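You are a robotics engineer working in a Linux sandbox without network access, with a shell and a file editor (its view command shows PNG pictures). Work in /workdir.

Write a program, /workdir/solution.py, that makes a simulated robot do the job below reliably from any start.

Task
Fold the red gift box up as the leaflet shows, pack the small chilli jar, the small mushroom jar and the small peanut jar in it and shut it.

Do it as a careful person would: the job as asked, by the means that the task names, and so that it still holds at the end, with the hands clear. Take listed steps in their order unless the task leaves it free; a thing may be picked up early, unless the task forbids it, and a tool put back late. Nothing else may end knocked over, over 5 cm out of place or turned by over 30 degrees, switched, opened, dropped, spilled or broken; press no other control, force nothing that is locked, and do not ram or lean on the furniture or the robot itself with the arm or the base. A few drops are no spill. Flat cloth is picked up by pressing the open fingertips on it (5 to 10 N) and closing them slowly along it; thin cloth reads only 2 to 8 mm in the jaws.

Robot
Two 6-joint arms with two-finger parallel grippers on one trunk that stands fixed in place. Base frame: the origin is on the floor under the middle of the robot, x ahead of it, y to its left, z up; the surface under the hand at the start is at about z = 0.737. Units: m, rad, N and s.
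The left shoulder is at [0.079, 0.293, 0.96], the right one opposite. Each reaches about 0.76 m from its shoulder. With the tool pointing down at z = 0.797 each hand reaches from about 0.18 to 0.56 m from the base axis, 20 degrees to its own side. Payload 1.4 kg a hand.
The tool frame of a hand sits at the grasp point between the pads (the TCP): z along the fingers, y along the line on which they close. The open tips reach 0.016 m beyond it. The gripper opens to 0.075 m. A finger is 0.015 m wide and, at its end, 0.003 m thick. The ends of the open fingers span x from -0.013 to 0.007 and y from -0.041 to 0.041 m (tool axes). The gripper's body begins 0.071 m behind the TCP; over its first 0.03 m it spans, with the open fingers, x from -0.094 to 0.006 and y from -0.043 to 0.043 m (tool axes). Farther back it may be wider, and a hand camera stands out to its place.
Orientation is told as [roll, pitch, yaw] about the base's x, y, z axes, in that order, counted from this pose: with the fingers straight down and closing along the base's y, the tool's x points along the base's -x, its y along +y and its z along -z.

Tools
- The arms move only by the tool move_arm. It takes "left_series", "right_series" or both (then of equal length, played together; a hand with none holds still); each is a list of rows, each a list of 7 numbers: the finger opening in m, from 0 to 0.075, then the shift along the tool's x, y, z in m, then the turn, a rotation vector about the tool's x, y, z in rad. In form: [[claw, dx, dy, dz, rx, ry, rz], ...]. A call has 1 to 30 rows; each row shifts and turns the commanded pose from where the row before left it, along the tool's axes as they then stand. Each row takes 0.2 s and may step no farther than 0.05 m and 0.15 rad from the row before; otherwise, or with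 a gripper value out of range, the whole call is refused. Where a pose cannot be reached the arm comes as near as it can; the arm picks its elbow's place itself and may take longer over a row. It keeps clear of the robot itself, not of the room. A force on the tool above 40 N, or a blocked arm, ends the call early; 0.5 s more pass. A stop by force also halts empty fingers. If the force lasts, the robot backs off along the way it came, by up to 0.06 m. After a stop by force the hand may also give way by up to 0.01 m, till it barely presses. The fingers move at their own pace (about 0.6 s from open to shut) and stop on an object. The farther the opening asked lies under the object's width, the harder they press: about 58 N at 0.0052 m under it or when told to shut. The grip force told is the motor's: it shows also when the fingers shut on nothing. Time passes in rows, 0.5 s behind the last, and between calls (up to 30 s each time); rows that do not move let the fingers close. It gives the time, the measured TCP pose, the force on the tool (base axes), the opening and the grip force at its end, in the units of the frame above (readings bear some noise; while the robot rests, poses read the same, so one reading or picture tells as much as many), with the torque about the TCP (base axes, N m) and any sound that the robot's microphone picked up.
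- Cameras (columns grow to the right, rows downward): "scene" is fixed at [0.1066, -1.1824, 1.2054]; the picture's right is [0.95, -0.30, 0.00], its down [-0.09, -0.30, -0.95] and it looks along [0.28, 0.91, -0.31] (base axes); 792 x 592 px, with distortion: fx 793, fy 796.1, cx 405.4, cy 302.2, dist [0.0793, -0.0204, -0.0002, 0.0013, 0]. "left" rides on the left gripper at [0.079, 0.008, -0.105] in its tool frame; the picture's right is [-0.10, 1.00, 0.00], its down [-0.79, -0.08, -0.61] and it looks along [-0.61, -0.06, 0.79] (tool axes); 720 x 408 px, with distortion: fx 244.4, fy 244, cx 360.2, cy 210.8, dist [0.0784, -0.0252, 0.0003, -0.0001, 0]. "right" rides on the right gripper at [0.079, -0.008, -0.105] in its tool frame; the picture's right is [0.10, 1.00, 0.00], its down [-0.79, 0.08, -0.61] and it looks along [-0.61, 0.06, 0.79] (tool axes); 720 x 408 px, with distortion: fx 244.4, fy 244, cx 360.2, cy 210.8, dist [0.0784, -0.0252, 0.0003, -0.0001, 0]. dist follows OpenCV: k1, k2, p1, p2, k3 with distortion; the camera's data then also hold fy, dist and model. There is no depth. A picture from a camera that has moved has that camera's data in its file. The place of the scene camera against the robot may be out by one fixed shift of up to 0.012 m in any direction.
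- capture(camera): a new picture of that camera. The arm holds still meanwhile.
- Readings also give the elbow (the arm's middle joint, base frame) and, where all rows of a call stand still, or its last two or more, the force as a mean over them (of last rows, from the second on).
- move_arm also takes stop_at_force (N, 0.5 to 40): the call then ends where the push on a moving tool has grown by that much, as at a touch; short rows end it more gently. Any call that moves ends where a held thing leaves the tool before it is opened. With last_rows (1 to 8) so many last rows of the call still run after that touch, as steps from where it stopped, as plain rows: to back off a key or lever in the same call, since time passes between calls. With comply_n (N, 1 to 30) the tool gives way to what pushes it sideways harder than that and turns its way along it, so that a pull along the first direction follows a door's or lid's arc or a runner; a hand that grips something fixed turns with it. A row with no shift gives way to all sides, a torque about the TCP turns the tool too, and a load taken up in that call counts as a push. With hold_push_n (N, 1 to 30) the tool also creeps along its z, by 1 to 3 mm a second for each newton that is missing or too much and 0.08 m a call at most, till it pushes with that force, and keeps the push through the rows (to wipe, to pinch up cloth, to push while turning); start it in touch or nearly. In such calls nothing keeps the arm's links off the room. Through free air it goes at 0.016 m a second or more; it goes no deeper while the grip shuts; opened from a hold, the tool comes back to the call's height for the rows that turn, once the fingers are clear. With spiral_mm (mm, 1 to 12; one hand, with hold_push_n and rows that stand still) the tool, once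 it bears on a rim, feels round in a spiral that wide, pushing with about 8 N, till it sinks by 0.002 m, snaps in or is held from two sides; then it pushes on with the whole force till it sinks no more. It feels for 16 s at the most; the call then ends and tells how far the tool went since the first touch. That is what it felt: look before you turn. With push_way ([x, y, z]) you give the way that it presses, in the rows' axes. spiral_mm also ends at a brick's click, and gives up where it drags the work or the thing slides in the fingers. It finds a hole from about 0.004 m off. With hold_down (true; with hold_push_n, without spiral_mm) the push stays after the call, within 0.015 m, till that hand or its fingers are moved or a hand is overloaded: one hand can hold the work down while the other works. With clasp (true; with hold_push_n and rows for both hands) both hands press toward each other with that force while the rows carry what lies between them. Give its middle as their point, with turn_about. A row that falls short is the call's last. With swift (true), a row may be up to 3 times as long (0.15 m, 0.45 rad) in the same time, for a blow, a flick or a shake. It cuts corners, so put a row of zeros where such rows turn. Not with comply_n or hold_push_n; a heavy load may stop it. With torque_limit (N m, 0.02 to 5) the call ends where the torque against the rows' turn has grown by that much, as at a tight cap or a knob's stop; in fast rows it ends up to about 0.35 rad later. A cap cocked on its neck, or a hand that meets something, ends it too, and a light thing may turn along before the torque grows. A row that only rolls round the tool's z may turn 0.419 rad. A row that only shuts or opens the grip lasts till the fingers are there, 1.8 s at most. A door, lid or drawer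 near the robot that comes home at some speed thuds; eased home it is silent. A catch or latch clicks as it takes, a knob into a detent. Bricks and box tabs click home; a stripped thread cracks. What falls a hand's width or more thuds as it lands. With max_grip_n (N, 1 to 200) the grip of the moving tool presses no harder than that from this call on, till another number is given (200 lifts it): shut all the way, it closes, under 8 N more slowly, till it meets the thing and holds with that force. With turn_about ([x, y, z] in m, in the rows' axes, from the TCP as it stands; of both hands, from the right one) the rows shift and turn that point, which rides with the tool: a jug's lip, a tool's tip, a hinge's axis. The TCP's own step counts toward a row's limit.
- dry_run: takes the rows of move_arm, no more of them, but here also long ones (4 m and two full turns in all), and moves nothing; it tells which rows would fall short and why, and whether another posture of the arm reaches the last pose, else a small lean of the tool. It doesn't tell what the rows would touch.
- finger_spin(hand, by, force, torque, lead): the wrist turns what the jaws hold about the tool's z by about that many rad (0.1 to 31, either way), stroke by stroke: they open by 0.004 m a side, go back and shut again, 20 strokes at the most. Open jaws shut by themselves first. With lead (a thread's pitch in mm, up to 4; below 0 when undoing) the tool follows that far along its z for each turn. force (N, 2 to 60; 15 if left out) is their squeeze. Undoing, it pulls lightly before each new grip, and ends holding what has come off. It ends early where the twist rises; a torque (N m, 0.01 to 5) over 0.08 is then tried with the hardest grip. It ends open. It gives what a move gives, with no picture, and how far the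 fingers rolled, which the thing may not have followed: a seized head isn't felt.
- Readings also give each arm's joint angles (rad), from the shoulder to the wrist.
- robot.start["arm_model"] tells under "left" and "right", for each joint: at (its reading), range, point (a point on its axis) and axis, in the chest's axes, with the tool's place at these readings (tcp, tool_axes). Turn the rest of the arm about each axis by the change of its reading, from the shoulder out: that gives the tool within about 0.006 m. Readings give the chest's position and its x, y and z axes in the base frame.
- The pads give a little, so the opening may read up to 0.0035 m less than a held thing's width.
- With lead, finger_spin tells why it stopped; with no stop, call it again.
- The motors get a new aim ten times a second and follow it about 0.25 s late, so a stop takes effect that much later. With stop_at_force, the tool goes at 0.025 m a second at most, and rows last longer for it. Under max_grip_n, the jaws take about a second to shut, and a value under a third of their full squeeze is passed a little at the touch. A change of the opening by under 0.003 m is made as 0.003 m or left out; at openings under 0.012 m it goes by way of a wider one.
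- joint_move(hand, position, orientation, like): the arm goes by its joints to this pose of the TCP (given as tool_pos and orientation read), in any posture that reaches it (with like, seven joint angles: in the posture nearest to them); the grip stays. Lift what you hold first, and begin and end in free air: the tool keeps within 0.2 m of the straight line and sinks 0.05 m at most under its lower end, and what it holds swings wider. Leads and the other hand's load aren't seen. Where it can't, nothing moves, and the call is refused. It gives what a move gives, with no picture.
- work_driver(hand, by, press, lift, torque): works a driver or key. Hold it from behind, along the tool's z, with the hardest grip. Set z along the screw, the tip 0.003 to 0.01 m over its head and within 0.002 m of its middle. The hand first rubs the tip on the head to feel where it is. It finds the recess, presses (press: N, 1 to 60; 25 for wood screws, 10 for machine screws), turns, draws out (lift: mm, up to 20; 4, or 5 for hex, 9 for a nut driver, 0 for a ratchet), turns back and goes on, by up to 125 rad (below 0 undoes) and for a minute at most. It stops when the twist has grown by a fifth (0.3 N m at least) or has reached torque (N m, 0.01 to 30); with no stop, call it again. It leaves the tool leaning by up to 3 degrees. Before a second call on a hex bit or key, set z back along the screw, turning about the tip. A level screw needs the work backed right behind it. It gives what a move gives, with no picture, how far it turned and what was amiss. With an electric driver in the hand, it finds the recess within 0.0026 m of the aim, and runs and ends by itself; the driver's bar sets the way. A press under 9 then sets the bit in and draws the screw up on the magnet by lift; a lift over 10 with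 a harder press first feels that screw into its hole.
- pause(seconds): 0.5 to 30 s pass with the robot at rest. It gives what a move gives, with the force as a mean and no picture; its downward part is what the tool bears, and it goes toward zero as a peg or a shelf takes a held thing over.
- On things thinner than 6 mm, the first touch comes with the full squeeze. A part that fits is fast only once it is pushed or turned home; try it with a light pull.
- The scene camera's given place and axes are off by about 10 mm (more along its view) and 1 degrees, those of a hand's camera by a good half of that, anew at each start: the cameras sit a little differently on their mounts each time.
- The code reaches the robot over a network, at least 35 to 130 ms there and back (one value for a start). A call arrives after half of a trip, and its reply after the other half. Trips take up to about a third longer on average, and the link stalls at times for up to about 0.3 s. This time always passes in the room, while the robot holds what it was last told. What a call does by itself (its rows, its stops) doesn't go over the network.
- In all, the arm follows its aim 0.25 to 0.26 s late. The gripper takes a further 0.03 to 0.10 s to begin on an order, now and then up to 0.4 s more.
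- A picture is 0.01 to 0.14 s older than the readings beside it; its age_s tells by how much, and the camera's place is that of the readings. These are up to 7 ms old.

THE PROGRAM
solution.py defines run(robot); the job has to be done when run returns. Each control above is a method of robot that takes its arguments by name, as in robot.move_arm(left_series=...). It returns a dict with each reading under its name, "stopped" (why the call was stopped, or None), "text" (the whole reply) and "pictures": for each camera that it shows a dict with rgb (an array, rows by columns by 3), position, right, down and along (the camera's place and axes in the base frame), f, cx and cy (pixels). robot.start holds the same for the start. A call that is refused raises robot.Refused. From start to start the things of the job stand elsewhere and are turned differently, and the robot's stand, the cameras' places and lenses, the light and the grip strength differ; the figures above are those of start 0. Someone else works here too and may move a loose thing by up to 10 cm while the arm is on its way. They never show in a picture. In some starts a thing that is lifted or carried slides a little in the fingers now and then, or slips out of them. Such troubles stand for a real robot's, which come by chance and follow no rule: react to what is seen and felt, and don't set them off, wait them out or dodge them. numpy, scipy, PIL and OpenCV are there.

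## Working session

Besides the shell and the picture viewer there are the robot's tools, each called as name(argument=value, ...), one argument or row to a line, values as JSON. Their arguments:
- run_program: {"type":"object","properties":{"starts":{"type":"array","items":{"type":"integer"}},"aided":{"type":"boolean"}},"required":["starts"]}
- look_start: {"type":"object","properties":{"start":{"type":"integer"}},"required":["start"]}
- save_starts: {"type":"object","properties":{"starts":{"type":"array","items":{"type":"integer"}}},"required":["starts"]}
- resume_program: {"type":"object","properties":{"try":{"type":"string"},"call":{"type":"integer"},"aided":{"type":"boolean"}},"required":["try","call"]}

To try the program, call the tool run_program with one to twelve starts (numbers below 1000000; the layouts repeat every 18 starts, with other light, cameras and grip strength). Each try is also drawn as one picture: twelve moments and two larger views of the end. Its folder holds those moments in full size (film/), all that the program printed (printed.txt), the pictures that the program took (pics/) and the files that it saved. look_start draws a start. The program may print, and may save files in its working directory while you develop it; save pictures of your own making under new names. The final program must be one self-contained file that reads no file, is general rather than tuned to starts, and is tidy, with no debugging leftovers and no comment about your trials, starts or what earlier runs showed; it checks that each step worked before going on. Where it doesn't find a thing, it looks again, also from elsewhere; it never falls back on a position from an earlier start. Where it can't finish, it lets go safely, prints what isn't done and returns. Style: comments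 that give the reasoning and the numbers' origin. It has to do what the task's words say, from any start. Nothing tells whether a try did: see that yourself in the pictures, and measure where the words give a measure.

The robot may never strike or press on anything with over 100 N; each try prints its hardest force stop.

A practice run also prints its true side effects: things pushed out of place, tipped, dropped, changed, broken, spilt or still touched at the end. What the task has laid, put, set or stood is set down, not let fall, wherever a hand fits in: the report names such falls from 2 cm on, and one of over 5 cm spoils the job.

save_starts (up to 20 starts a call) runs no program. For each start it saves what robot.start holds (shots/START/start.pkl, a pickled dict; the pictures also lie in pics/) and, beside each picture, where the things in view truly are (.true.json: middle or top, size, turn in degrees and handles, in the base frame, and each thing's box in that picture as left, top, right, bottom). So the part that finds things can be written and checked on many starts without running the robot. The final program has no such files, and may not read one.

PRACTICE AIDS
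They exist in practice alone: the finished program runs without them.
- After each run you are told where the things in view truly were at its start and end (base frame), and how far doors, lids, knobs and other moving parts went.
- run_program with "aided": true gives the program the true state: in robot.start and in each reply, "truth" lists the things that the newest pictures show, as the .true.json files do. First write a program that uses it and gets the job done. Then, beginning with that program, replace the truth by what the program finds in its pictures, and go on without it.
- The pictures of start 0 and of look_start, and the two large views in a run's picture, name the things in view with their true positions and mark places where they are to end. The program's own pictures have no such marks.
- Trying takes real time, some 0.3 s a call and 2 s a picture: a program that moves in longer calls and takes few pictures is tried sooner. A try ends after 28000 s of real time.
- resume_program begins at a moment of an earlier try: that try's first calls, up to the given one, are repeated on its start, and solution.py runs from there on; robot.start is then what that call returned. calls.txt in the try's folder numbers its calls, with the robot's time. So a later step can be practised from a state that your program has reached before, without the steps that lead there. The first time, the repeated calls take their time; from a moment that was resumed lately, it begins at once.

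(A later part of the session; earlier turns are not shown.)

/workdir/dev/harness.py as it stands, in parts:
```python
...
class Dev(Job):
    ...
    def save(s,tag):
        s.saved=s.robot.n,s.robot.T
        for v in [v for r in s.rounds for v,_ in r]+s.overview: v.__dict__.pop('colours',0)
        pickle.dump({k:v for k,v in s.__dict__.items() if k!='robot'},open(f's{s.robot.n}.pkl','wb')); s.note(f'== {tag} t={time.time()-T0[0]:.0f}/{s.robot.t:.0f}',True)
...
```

run_program(
  starts=[100,101,103,107,109,110],
)

```text
start 100: the program ran to its end; ended at 779 s after 542 calls; force stops 0; side effects: none; picture: runs/098_start100/film.png
truly, at the start (base frame, m): red gift box middle [0.465, 0.117, 0.746], turned -120.0 degrees; small chilli jar middle [0.67, 0.375, 0.764], turned -90.0 degrees; red gift box inside top [0.469, 0.115, 0.747], turned -120.0 degrees; small mushroom jar middle [0.54, 0.442, 0.764], turned -132.0 degrees; small peanut jar middle [0.468, -0.259, 0.764], turned -10.0 degrees; red gift box right front ear middle [0.321, 0.055, 0.746], turned to -0.0 degrees (shut 90.0, open 0.0); red gift box right inner wall middle [0.36, -0.061, 0.746], turned to 0.0 degrees (shut 90.0, open 0.0); red gift box right wall top middle [0.378, -0.031, 0.746], turned to 0.0 degrees (shut 90.0, open 0.0); red gift box right outer wall middle [0.397, 0.0, 0.746], turned to 0.0 degrees (shut 90.0, open 0.0); red gift box right back ear middle [0.481, -0.039, 0.746], turned to 0.0 degrees (shut 90.0, open 0.0); red gift box front wall middle [0.385, 0.165, 0.746], turned to 0.0 degrees (shut 90.0, open 0.0); red gift box back wall middle [0.547, 0.07, 0.746], turned to -0.0 degrees (shut 90.0, open 0.0); red gift box right lid wing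 middle [0.568, -0.078, 0.746], turned to 0.0 degrees (shut 90.0, open 0.0); red gift box left front ear middle [0.45, 0.274, 0.746], turned to -0.0 degrees (shut 90.0, open 0.0); red gift box lid middle [0.626, 0.023, 0.746], turned to -0.0 degrees (shut 90.0, open 0.0); red gift box left outer wall middle [0.534, 0.235, 0.746], turned to 0.0 degrees (shut 90.0, open 0.0)
truly, at the end (base frame, m): red gift box left wall top middle [0.409, 0.091, 0.811], turned to 90.4 degrees (shut 90.0, open 0.0); red gift box right wall top middle [0.425, -0.108, 0.811], turned to 91.3 degrees (shut 90.0, open 0.0); red gift box left outer wall middle [0.408, 0.095, 0.779], turned to 89.6 degrees (shut 90.0, open 0.0); red gift box right outer wall middle [0.425, -0.112, 0.779], turned to 89.6 degrees (shut 90.0, open 0.0); red gift box left lid wing middle [0.41, 0.083, 0.784], turned to 91.3 degrees (shut 90.0, open 0.0); red gift box left inner wall middle [0.409, 0.088, 0.779], turned to 89.0 degrees (shut 90.0, open 0.0); red gift box right lid wing middle [0.424, -0.099, 0.784], turned to 92.1 degrees (shut 90.0, open 0.0); red gift box right inner wall middle [0.424, -0.105, 0.779], turned to 88.1 degrees (shut 90.0, open 0.0); red gift box lid middle [0.417, -0.009, 0.809], turned to 91.0 degrees (shut 90.0, open 0.0); red gift box front wall middle [0.355, -0.014, 0.778], turned to 89.2 degrees (shut 90.0, open 0.0); red gift box back wall middle [0.477, -0.004, 0.779], turned to 91.2 degrees (shut 90.0, open 0.0)
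truly, parts that move: red gift box right front ear turns from 90 (shut) to 0 (open) degrees: -0 at the start, -2.9 to 171.8 on the way, 89.5 at the end; red gift box right inner wall turns from 90 (shut) to 0 (open) degrees: 0 at the start, 0 to 107.1 on the way, 88.1 at the end; red gift box right wall top turns from 90 (shut) to 0 (open) degrees: 0 at the start, -0.1 to 99.3 on the way, 91.3 at the end; red gift box right outer wall turns from 90 (shut) to 0 (open) degrees: 0 at the start, -7.4 to 90.4 on the way, 89.6 at the end; red gift box right back ear turns from 90 (shut) to 0 (open) degrees: 0 at the start, 0 to 172 on the way, 89.5 at the end; red gift box front wall turns from 90 (shut) to 0 (open) degrees: 0 at the start, 0 to 137 on the way, 89.2 at the end; red gift box back wall turns from 90 (shut) to 0 (open) degrees: -0 at the start, -0 to 91.2 on the way, 91.2 at the end; red gift box right lid wing turns from 90 (shut) to 0 (open) degrees: 0 at the start, -2.3 to 172 on the way, 92.1 at the end
The box is folded, packed and shut.

start 101: the program ran to its end; ended at 818 s after 566 calls; force stops 0; side effects: none; picture: runs/098_start101/film.png
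truly, at the start (base frame, m): red gift box middle [0.441, -0.157, 0.735], turned -113.0 degrees; small chilli jar middle [0.446, 0.192, 0.753], turned 92.0 degrees; red gift box inside top [0.444, -0.159, 0.736], turned -113.0 degrees; small mushroom jar middle [0.659, 0.085, 0.753], turned 166.0 degrees; small peanut jar middle [0.325, -0.524, 0.753], turned -92.0 degrees; red gift box right front ear middle [0.306, -0.239, 0.735], turned to -0.0 degrees (shut 90.0, open 0.0); red gift box right outer wall middle [0.388, -0.283, 0.735], turned to 0.0 degrees (shut 90.0, open 0.0); red gift box right wall top middle [0.374, -0.316, 0.735], turned to 0.0 degrees (shut 90.0, open 0.0); red gift box right inner wall middle [0.361, -0.348, 0.735], turned to 0.0 degrees (shut 90.0, open 0.0); red gift box front wall middle [0.354, -0.121, 0.735], turned to 0.0 degrees (shut 90.0, open 0.0); red gift box left front ear middle [0.404, -0.004, 0.735], turned to -0.0 degrees (shut 90.0, open 0.0); red gift box right back ear middle [0.477, -0.311, 0.735], turned to 0.0 degrees (shut 90.0, open 0.0); red gift box back wall middle [0.528, -0.194, 0.735], turned to -0.0 degrees (shut 90.0, open 0.0); red gift box left outer wall middle [0.493, -0.032, 0.735], turned to 0.0 degrees (shut 90.0, open 0.0); red gift box left wall top middle [0.507, 0.001, 0.735], turned to 0.0 degrees (shut 90.0, open 0.0); red gift box left inner wall middle [0.521, 0.034, 0.735], turned to 0.0 degrees (shut 90.0, open 0.0)
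truly, at the end (base frame, m): red gift box right wall top middle [0.411, -0.107, 0.8], turned to 91.0 degrees (shut 90.0, open 0.0); red gift box left wall top middle [0.398, 0.093, 0.8], turned to 89.8 degrees (shut 90.0, open 0.0); red gift box right outer wall middle [0.412, -0.11, 0.768], turned to 89.6 degrees (shut 90.0, open 0.0); red gift box left outer wall middle [0.398, 0.097, 0.768], turned to 89.6 degrees (shut 90.0, open 0.0); red gift box right lid wing middle [0.411, -0.098, 0.773], turned to 90.8 degrees (shut 90.0, open 0.0); red gift box right inner wall middle [0.411, -0.103, 0.768], turned to 88.4 degrees (shut 90.0, open 0.0); red gift box left lid wing middle [0.399, 0.085, 0.773], turned to 90.4 degrees (shut 90.0, open 0.0); red gift box left inner wall middle [0.399, 0.09, 0.768], turned to 89.5 degrees (shut 90.0, open 0.0); red gift box lid middle [0.405, -0.007, 0.798], turned to 91.1 degrees (shut 90.0, open 0.0); red gift box front wall middle [0.343, -0.011, 0.767], turned to 89.2 degrees (shut 90.0, open 0.0); red gift box tuck flap middle [0.346, -0.011, 0.766], turned to 88.6 degrees (shut 90.0, open 0.0); red gift box back wall middle [0.466, -0.003, 0.768], turned to 91.1 degrees (shut 90.0, open 0.0)
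truly, parts that move: red gift box right front ear turns from 90 (shut) to 0 (open) degrees: -0 at the start, -2.8 to 171.9 on the way, 89.5 at the end; red gift box right outer wall turns from 90 (shut) to 0 (open) degrees: 0 at the start, -6.2 to 90.4 on the way, 89.6 at the end; red gift box right wall top turns from 90 (shut) to 0 (open) degrees: 0 at the start, -0.2 to 99.5 on the way, 91 at the end; red gift box right inner wall turns from 90 (shut) to 0 (open) degrees: 0 at the start, 0 to 108.9 on the way, 88.4 at the end; red gift box front wall turns from 90 (shut) to 0 (open) degrees: 0 at the start, 0 to 137.1 on the way, 89.2 at the end; red gift box left front ear turns from 90 (shut) to 0 (open) degrees: -0 at the start, -3.6 to 172 on the way, 89.5 at the end; red gift box right back ear turns from 90 (shut) to 0 (open) degrees: 0 at the start, 0 to 172 on the way, 89.5 at the end; red gift box back wall turns from 90 (shut) to 0 (open) degrees: -0 at the start, -0 to 91.2 on the way, 91.1 at the end
The box is folded, packed and shut.

start 103: the program ran to its end; ended at 840 s after 573 calls; force stops 0; side effects: none; picture: runs/098_start103/film.png
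truly, at the start (base frame, m): red gift box middle [0.314, 0.066, 0.737], turned -116.0 degrees; small chilli jar middle [0.433, 0.374, 0.755], turned -180.0 degrees; red gift box inside top [0.318, 0.064, 0.738], turned -116.0 degrees; small mushroom jar middle [0.529, 0.299, 0.755], turned -15.0 degrees; small peanut jar middle [0.352, -0.324, 0.755], turned -136.0 degrees; red gift box right outer wall middle [0.254, -0.056, 0.737], turned to 0.0 degrees (shut 90.0, open 0.0); red gift box right wall top middle [0.238, -0.088, 0.737], turned to 0.0 degrees (shut 90.0, open 0.0); red gift box left inner wall middle [0.406, 0.251, 0.737], turned to 0.0 degrees (shut 90.0, open 0.0); red gift box right back ear middle [0.34, -0.09, 0.737], turned to 0.0 degrees (shut 90.0, open 0.0); red gift box left wall top middle [0.39, 0.22, 0.737], turned to 0.0 degrees (shut 90.0, open 0.0); red gift box right inner wall middle [0.222, -0.12, 0.737], turned to 0.0 degrees (shut 90.0, open 0.0); red gift box right front ear middle [0.174, -0.007, 0.737], turned to -0.0 degrees (shut 90.0, open 0.0); red gift box left outer wall middle [0.374, 0.187, 0.737], turned to 0.0 degrees (shut 90.0, open 0.0); red gift box left front ear middle [0.287, 0.221, 0.737], turned to -0.0 degrees (shut 90.0, open 0.0); red gift box back wall middle [0.398, 0.024, 0.737], turned to -0.0 degrees (shut 90.0, open 0.0); red gift box front wall middle [0.23, 0.107, 0.737], turned to 0.0 degrees (shut 90.0, open 0.0)
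truly, at the end (base frame, m): red gift box middle [0.401, 0.003, 0.737], turned -89.0 degrees; red gift box left wall top middle [0.399, 0.103, 0.802], turned to 90.5 degrees (shut 90.0, open 0.0); red gift box right wall top middle [0.403, -0.097, 0.802], turned to 90.5 degrees (shut 90.0, open 0.0); red gift box left outer wall middle [0.398, 0.107, 0.77], turned to 89.6 degrees (shut 90.0, open 0.0); red gift box left lid wing middle [0.399, 0.095, 0.775], turned to 90.2 degrees (shut 90.0, open 0.0); red gift box left inner wall middle [0.399, 0.1, 0.77], turned to 88.9 degrees (shut 90.0, open 0.0); red gift box right outer wall middle [0.404, -0.1, 0.77], turned to 89.6 degrees (shut 90.0, open 0.0); red gift box right lid wing middle [0.404, -0.089, 0.775], turned to 90.4 degrees (shut 90.0, open 0.0); red gift box right inner wall middle [0.403, -0.093, 0.77], turned to 88.9 degrees (shut 90.0, open 0.0); red gift box lid middle [0.401, 0.003, 0.8], turned to 91.0 degrees (shut 90.0, open 0.0); red gift box front wall middle [0.339, 0.002, 0.769], turned to 89.2 degrees (shut 90.0, open 0.0); red gift box back wall middle [0.462, 0.005, 0.77], turned to 91.2 degrees (shut 90.0, open 0.0)
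truly, parts that move: red gift box right outer wall turns from 90 (shut) to 0 (open) degrees: 0 at the start, -4.8 to 90.4 on the way, 89.6 at the end; red gift box right wall top turns from 90 (shut) to 0 (open) degrees: 0 at the start, -0.2 to 99.4 on the way, 90.5 at the end; red gift box left inner wall turns from 90 (shut) to 0 (open) degrees: 0 at the start, 0 to 110.4 on the way, 88.9 at the end; red gift box right back ear turns from 90 (shut) to 0 (open) degrees: 0 at the start, 0 to 172 on the way, 89.6 at the end; red gift box left wall top turns from 90 (shut) to 0 (open) degrees: 0 at the start, -0.3 to 99.1 on the way, 90.5 at the end; red gift box right inner wall turns from 90 (shut) to 0 (open) degrees: 0 at the start, 0 to 111.3 on the way, 88.9 at the end; red gift box right front ear turns from 90 (shut) to 0 (open) degrees: -0 at the start, -3.2 to 171.9 on the way, 89.5 at the end; red gift box left outer wall turns from 90 (shut) to 0 (open) degrees: 0 at the start, -0.5 to 90.4 on the way, 89.6 at the end
The box is folded, packed and shut.

start 107: the program ran to its end; ended at 793 s after 548 calls; force stops 0; side effects: none; picture: runs/098_start107/film.png
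truly, at the start (base frame, m): red gift box middle [0.252, -0.152, 0.746], turned -94.0 degrees; small chilli jar middle [0.243, 0.198, 0.764], turned 48.0 degrees; red gift box inside top [0.256, -0.153, 0.748], turned -94.0 degrees; small mushroom jar middle [0.437, 0.044, 0.764], turned 142.0 degrees; small peanut jar middle [0.316, -0.466, 0.764], turned -3.0 degrees; red gift box left wall top middle [0.264, 0.019, 0.746], turned to 0.0 degrees (shut 90.0, open 0.0); red gift box left outer wall middle [0.262, -0.017, 0.746], turned to 0.0 degrees (shut 90.0, open 0.0); red gift box left inner wall middle [0.267, 0.054, 0.746], turned to 0.0 degrees (shut 90.0, open 0.0); red gift box left back ear middle [0.354, -0.032, 0.746], turned to 0.0 degrees (shut 90.0, open 0.0); red gift box left front ear middle [0.169, -0.018, 0.746], turned to -0.0 degrees (shut 90.0, open 0.0); red gift box right outer wall middle [0.242, -0.288, 0.746], turned to 0.0 degrees (shut 90.0, open 0.0); red gift box right wall top middle [0.239, -0.324, 0.746], turned to 0.0 degrees (shut 90.0, open 0.0); red gift box right back ear middle [0.335, -0.286, 0.746], turned to 0.0 degrees (shut 90.0, open 0.0); red gift box right inner wall middle [0.237, -0.359, 0.746], turned to 0.0 degrees (shut 90.0, open 0.0); red gift box right front ear middle [0.15, -0.273, 0.746], turned to -0.0 degrees (shut 90.0, open 0.0); red gift box left lid wing middle [0.447, -0.05, 0.746], turned to 0.0 degrees (shut 90.0, open 0.0)
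truly, at the end (base frame, m): red gift box middle [0.373, -0.015, 0.746], turned -83.0 degrees; red gift box right wall top middle [0.386, -0.115, 0.811], turned to 92.1 degrees (shut 90.0, open 0.0); red gift box left wall top middle [0.361, 0.084, 0.811], turned to 90.2 degrees (shut 90.0, open 0.0); red gift box right outer wall middle [0.386, -0.118, 0.779], turned to 89.6 degrees (shut 90.0, open 0.0); red gift box right lid wing middle [0.385, -0.106, 0.785], turned to 90.3 degrees (shut 90.0, open 0.0); red gift box right inner wall middle [0.385, -0.111, 0.779], turned to 87.3 degrees (shut 90.0, open 0.0); red gift box left outer wall middle [0.361, 0.088, 0.779], turned to 89.6 degrees (shut 90.0, open 0.0); red gift box left lid wing middle [0.363, 0.076, 0.785], turned to 90.1 degrees (shut 90.0, open 0.0); red gift box left inner wall middle [0.362, 0.081, 0.779], turned to 89.2 degrees (shut 90.0, open 0.0); red gift box lid middle [0.374, -0.015, 0.809], turned to 91.1 degrees (shut 90.0, open 0.0); red gift box front wall middle [0.312, -0.023, 0.778], turned to 89.2 degrees (shut 90.0, open 0.0); red gift box tuck flap middle [0.315, -0.022, 0.777], turned to 88.5 degrees (shut 90.0, open 0.0); red gift box back wall middle [0.434, -0.008, 0.779], turned to 91.1 degrees (shut 90.0, open 0.0); leaflet middle [0.696, -0.258, 0.877], turned -99.0 degrees
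truly, parts that move: red gift box left wall top turns from 90 (shut) to 0 (open) degrees: 0 at the start, -0.3 to 99.5 on the way, 90.2 at the end; red gift box left outer wall turns from 90 (shut) to 0 (open) degrees: 0 at the start, -0.2 to 90.4 on the way, 89.6 at the end; red gift box left inner wall turns from 90 (shut) to 0 (open) degrees: 0 at the start, 0 to 109.2 on the way, 89.2 at the end; red gift box left back ear turns from 90 (shut) to 0 (open) degrees: 0 at the start, 0 to 172 on the way, 89.6 at the end; red gift box left front ear turns from 90 (shut) to 0 (open) degrees: -0 at the start, -3.9 to 172 on the way, 89.5 at the end; red gift box right outer wall turns from 90 (shut) to 0 (open) degrees: 0 at the start, -1.7 to 90.4 on the way, 89.6 at the end; red gift box right wall top turns from 90 (shut) to 0 (open) degrees: 0 at the start, -0.2 to 99.3 on the way, 92.1 at the end; red gift box right back ear turns from 90 (shut) to 0 (open) degrees: 0 at the start, 0 to 172 on the way, 89.5 at the end
The box is folded, packed and shut.

start 109: the program ran to its end; ended at 819 s after 562 calls; force stops 0; side effects: none; picture: runs/098_start109/film.png
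truly, at the start (base frame, m): red gift box middle [0.379, 0.052, 0.749], turned -111.0 degrees; small chilli jar middle [0.373, 0.349, 0.767], turned 21.0 degrees; red gift box inside top [0.383, 0.051, 0.751], turned -111.0 degrees; small mushroom jar middle [0.726, 0.118, 0.767], turned -60.0 degrees; small peanut jar middle [0.432, -0.334, 0.767], turned 82.0 degrees; red gift box left front ear middle [0.34, 0.205, 0.749], turned to -0.0 degrees (shut 90.0, open 0.0); red gift box right front ear middle [0.246, -0.032, 0.749], turned to -0.0 degrees (shut 90.0, open 0.0); red gift box right wall top middle [0.316, -0.108, 0.749], turned to 0.0 degrees (shut 90.0, open 0.0); red gift box right outer wall middle [0.329, -0.074, 0.749], turned to 0.0 degrees (shut 90.0, open 0.0); red gift box left outer wall middle [0.429, 0.179, 0.749], turned to 0.0 degrees (shut 90.0, open 0.0); red gift box right inner wall middle [0.303, -0.14, 0.749], turned to 0.0 degrees (shut 90.0, open 0.0); red gift box left wall top middle [0.442, 0.212, 0.749], turned to 0.0 degrees (shut 90.0, open 0.0); red gift box left inner wall middle [0.455, 0.245, 0.749], turned to 0.0 degrees (shut 90.0, open 0.0); red gift box front wall middle [0.292, 0.087, 0.749], turned to 0.0 degrees (shut 90.0, open 0.0); red gift box right back ear middle [0.419, -0.1, 0.749], turned to 0.0 degrees (shut 90.0, open 0.0); red gift box left back ear middle [0.512, 0.137, 0.749], turned to 0.0 degrees (shut 90.0, open 0.0)
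truly, at the end (base frame, m): red gift box middle [0.381, -0.006, 0.749], turned -86.0 degrees; red gift box left wall top middle [0.374, 0.094, 0.814], turned to 90.9 degrees (shut 90.0, open 0.0); red gift box right wall top middle [0.388, -0.106, 0.814], turned to 91.1 degrees (shut 90.0, open 0.0); red gift box left outer wall middle [0.374, 0.098, 0.782], turned to 89.6 degrees (shut 90.0, open 0.0); red gift box left lid wing middle [0.375, 0.086, 0.788], turned to 90.0 degrees (shut 90.0, open 0.0); red gift box right outer wall middle [0.388, -0.109, 0.782], turned to 89.6 degrees (shut 90.0, open 0.0); red gift box left inner wall middle [0.374, 0.09, 0.782], turned to 88.4 degrees (shut 90.0, open 0.0); red gift box right lid wing middle [0.387, -0.098, 0.788], turned to 89.1 degrees (shut 90.0, open 0.0); red gift box right inner wall middle [0.387, -0.102, 0.782], turned to 88.2 degrees (shut 90.0, open 0.0); red gift box lid middle [0.381, -0.006, 0.812], turned to 91.0 degrees (shut 90.0, open 0.0); red gift box front wall middle [0.319, -0.01, 0.782], turned to 89.2 degrees (shut 90.0, open 0.0); red gift box tuck flap middle [0.322, -0.01, 0.781], turned to 88.6 degrees (shut 90.0, open 0.0); red gift box back wall middle [0.442, -0.002, 0.782], turned to 91.2 degrees (shut 90.0, open 0.0)
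truly, parts that move: red gift box left front ear turns from 90 (shut) to 0 (open) degrees: -0 at the start, -3.8 to 172 on the way, 89.5 at the end; red gift box right front ear turns from 90 (shut) to 0 (open) degrees: -0 at the start, -3.5 to 172 on the way, 89.5 at the end; red gift box right wall top turns from 90 (shut) to 0 (open) degrees: 0 at the start, -0.1 to 97.5 on the way, 91.1 at the end; red gift box right outer wall turns from 90 (shut) to 0 (open) degrees: 0 at the start, -5.5 to 90.5 on the way, 89.6 at the end; red gift box left outer wall turns from 90 (shut) to 0 (open) degrees: 0 at the start, -0.6 to 90.5 on the way, 89.6 at the end; red gift box right inner wall turns from 90 (shut) to 0 (open) degrees: 0 at the start, 0 to 111 on the way, 88.2 at the end; red gift box left wall top turns from 90 (shut) to 0 (open) degrees: 0 at the start, -0.4 to 99.3 on the way, 90.9 at the end; red gift box left inner wall turns from 90 (shut) to 0 (open) degrees: 0 at the start, 0 to 109.8 on the way, 88.4 at the end
Could not move the jars aside: the chilli jar is no longer where it was. Trying again.
The box is folded, packed and shut.

start 110: the program ran to its end; ended at 805 s after 538 calls; force stops 0; side effects: none; picture: runs/098_start110/film.png
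truly, at the start (base frame, m): red gift box middle [0.242, -0.063, 0.743], turned -82.0 degrees; small chilli jar middle [0.31, 0.267, 0.761], turned 21.0 degrees; red gift box inside top [0.246, -0.062, 0.745], turned -82.0 degrees; small mushroom jar middle [0.528, 0.196, 0.761], turned 116.0 degrees; small peanut jar middle [0.367, -0.528, 0.761], turned 73.0 degrees; red gift box right back ear middle [0.351, -0.176, 0.743], turned to 0.0 degrees (shut 90.0, open 0.0); red gift box left back ear middle [0.317, 0.076, 0.743], turned to 0.0 degrees (shut 90.0, open 0.0); red gift box right outer wall middle [0.261, -0.197, 0.743], turned to 0.0 degrees (shut 90.0, open 0.0); red gift box left lid wing middle [0.412, 0.078, 0.743], turned to 0.0 degrees (shut 90.0, open 0.0); red gift box right lid wing middle [0.444, -0.152, 0.743], turned to 0.0 degrees (shut 90.0, open 0.0); red gift box right wall top middle [0.266, -0.233, 0.743], turned to 0.0 degrees (shut 90.0, open 0.0); red gift box left outer wall middle [0.224, 0.072, 0.743], turned to 0.0 degrees (shut 90.0, open 0.0); red gift box left wall top middle [0.219, 0.108, 0.743], turned to 0.0 degrees (shut 90.0, open 0.0); red gift box left inner wall middle [0.214, 0.143, 0.743], turned to 0.0 degrees (shut 90.0, open 0.0); red gift box right inner wall middle [0.27, -0.268, 0.743], turned to 0.0 degrees (shut 90.0, open 0.0); red gift box back wall middle [0.336, -0.05, 0.743], turned to -0.0 degrees (shut 90.0, open 0.0)
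truly, at the end (base frame, m): red gift box middle [0.393, -0.006, 0.743], turned -85.0 degrees; red gift box left wall top middle [0.385, 0.094, 0.808], turned to 90.5 degrees (shut 90.0, open 0.0); red gift box right wall top middle [0.402, -0.106, 0.808], turned to 90.6 degrees (shut 90.0, open 0.0); red gift box left outer wall middle [0.385, 0.097, 0.776], turned to 89.6 degrees (shut 90.0, open 0.0); red gift box left lid wing middle [0.386, 0.086, 0.782], turned to 90.4 degrees (shut 90.0, open 0.0); red gift box right outer wall middle [0.402, -0.109, 0.776], turned to 89.6 degrees (shut 90.0, open 0.0); red gift box left inner wall middle [0.385, 0.09, 0.776], turned to 88.9 degrees (shut 90.0, open 0.0); red gift box right lid wing middle [0.402, -0.097, 0.782], turned to 90.5 degrees (shut 90.0, open 0.0); red gift box right inner wall middle [0.402, -0.102, 0.776], turned to 88.8 degrees (shut 90.0, open 0.0); red gift box lid middle [0.394, -0.006, 0.806], turned to 91.0 degrees (shut 90.0, open 0.0); red gift box front wall middle [0.332, -0.011, 0.776], turned to 89.2 degrees (shut 90.0, open 0.0); red gift box tuck flap middle [0.335, -0.011, 0.775], turned to 88.6 degrees (shut 90.0, open 0.0); red gift box back wall middle [0.454, -0.001, 0.776], turned to 91.2 degrees (shut 90.0, open 0.0)
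truly, parts that move: red gift box right back ear turns from 90 (shut) to 0 (open) degrees: 0 at the start, 0 to 172 on the way, 89.6 at the end; red gift box left back ear turns from 90 (shut) to 0 (open) degrees: 0 at the start, 0 to 172 on the way, 89.6 at the end; red gift box right outer wall turns from 90 (shut) to 0 (open) degrees: 0 at the start, -5.2 to 90.4 on the way, 89.6 at the end; red gift box left lid wing turns from 90 (shut) to 0 (open) degrees: 0 at the start, 0 to 172 on the way, 90.4 at the end; red gift box right lid wing turns from 90 (shut) to 0 (open) degrees: 0 at the start, -3.1 to 172 on the way, 90.5 at the end; red gift box right wall top turns from 90 (shut) to 0 (open) degrees: 0 at the start, -0.2 to 98.4 on the way, 90.6 at the end; red gift box left outer wall turns from 90 (shut) to 0 (open) degrees: 0 at the start, -3.7 to 90.4 on the way, 89.6 at the end; red gift box left wall top turns from 90 (shut) to 0 (open) degrees: 0 at the start, -0.3 to 99.4 on the way, 90.5 at the end
The box is folded, packed and shut.
```

```bash
cd /workdir; ls runs/098_start100/pics | grep png | tail -24 | tr '\n' ' '; cat > dev/ends.py <<'E'
import sys,glob
from PIL import Image,ImageDraw
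ds=sorted(glob.glob('/workdir/runs/'+sys.argv[1])); ks=[int(k) for k in sys.argv[2:]]
W,H=300,200; out=Image.new('RGB',(W*len(ks),H*len(ds)))
for i,d in enumerate(ds):
    fs=sorted(glob.glob(d+'/pics/*.png'))
    for j,k in enumerate(ks):
        f=fs[k]; x=330 if 'right' in f else 120
        im=Image.open(f).convert('RGB').crop((x,40,x+270,220)).resize((W,H),Image.LANCZOS).point(lambda v:255*(v/255)**0.75); ImageDraw.Draw(im).text((2,2),d[-3:]+' '+f.split('/')[-1],fill='blue'); out.paste(im,(W*j,H*i))
out.save('/workdir/out/a.png')
E
python3 dev/ends.py '098_*' -16 -15 -2 -1
```

```text
422_right.png 426_right.png 439_left.png 440_right.png 443_left.png 458_left.png 459_right.png 462_left.png 476_left.png 477_right.png 488_left.png 489_right.png 495_left.png 508_left.png 509_right.png 516_right.png 529_left.png 530_right.png 537_right.png 552_left.png 553_right.png 559_left.png 591_left.png 592_right.png 
```

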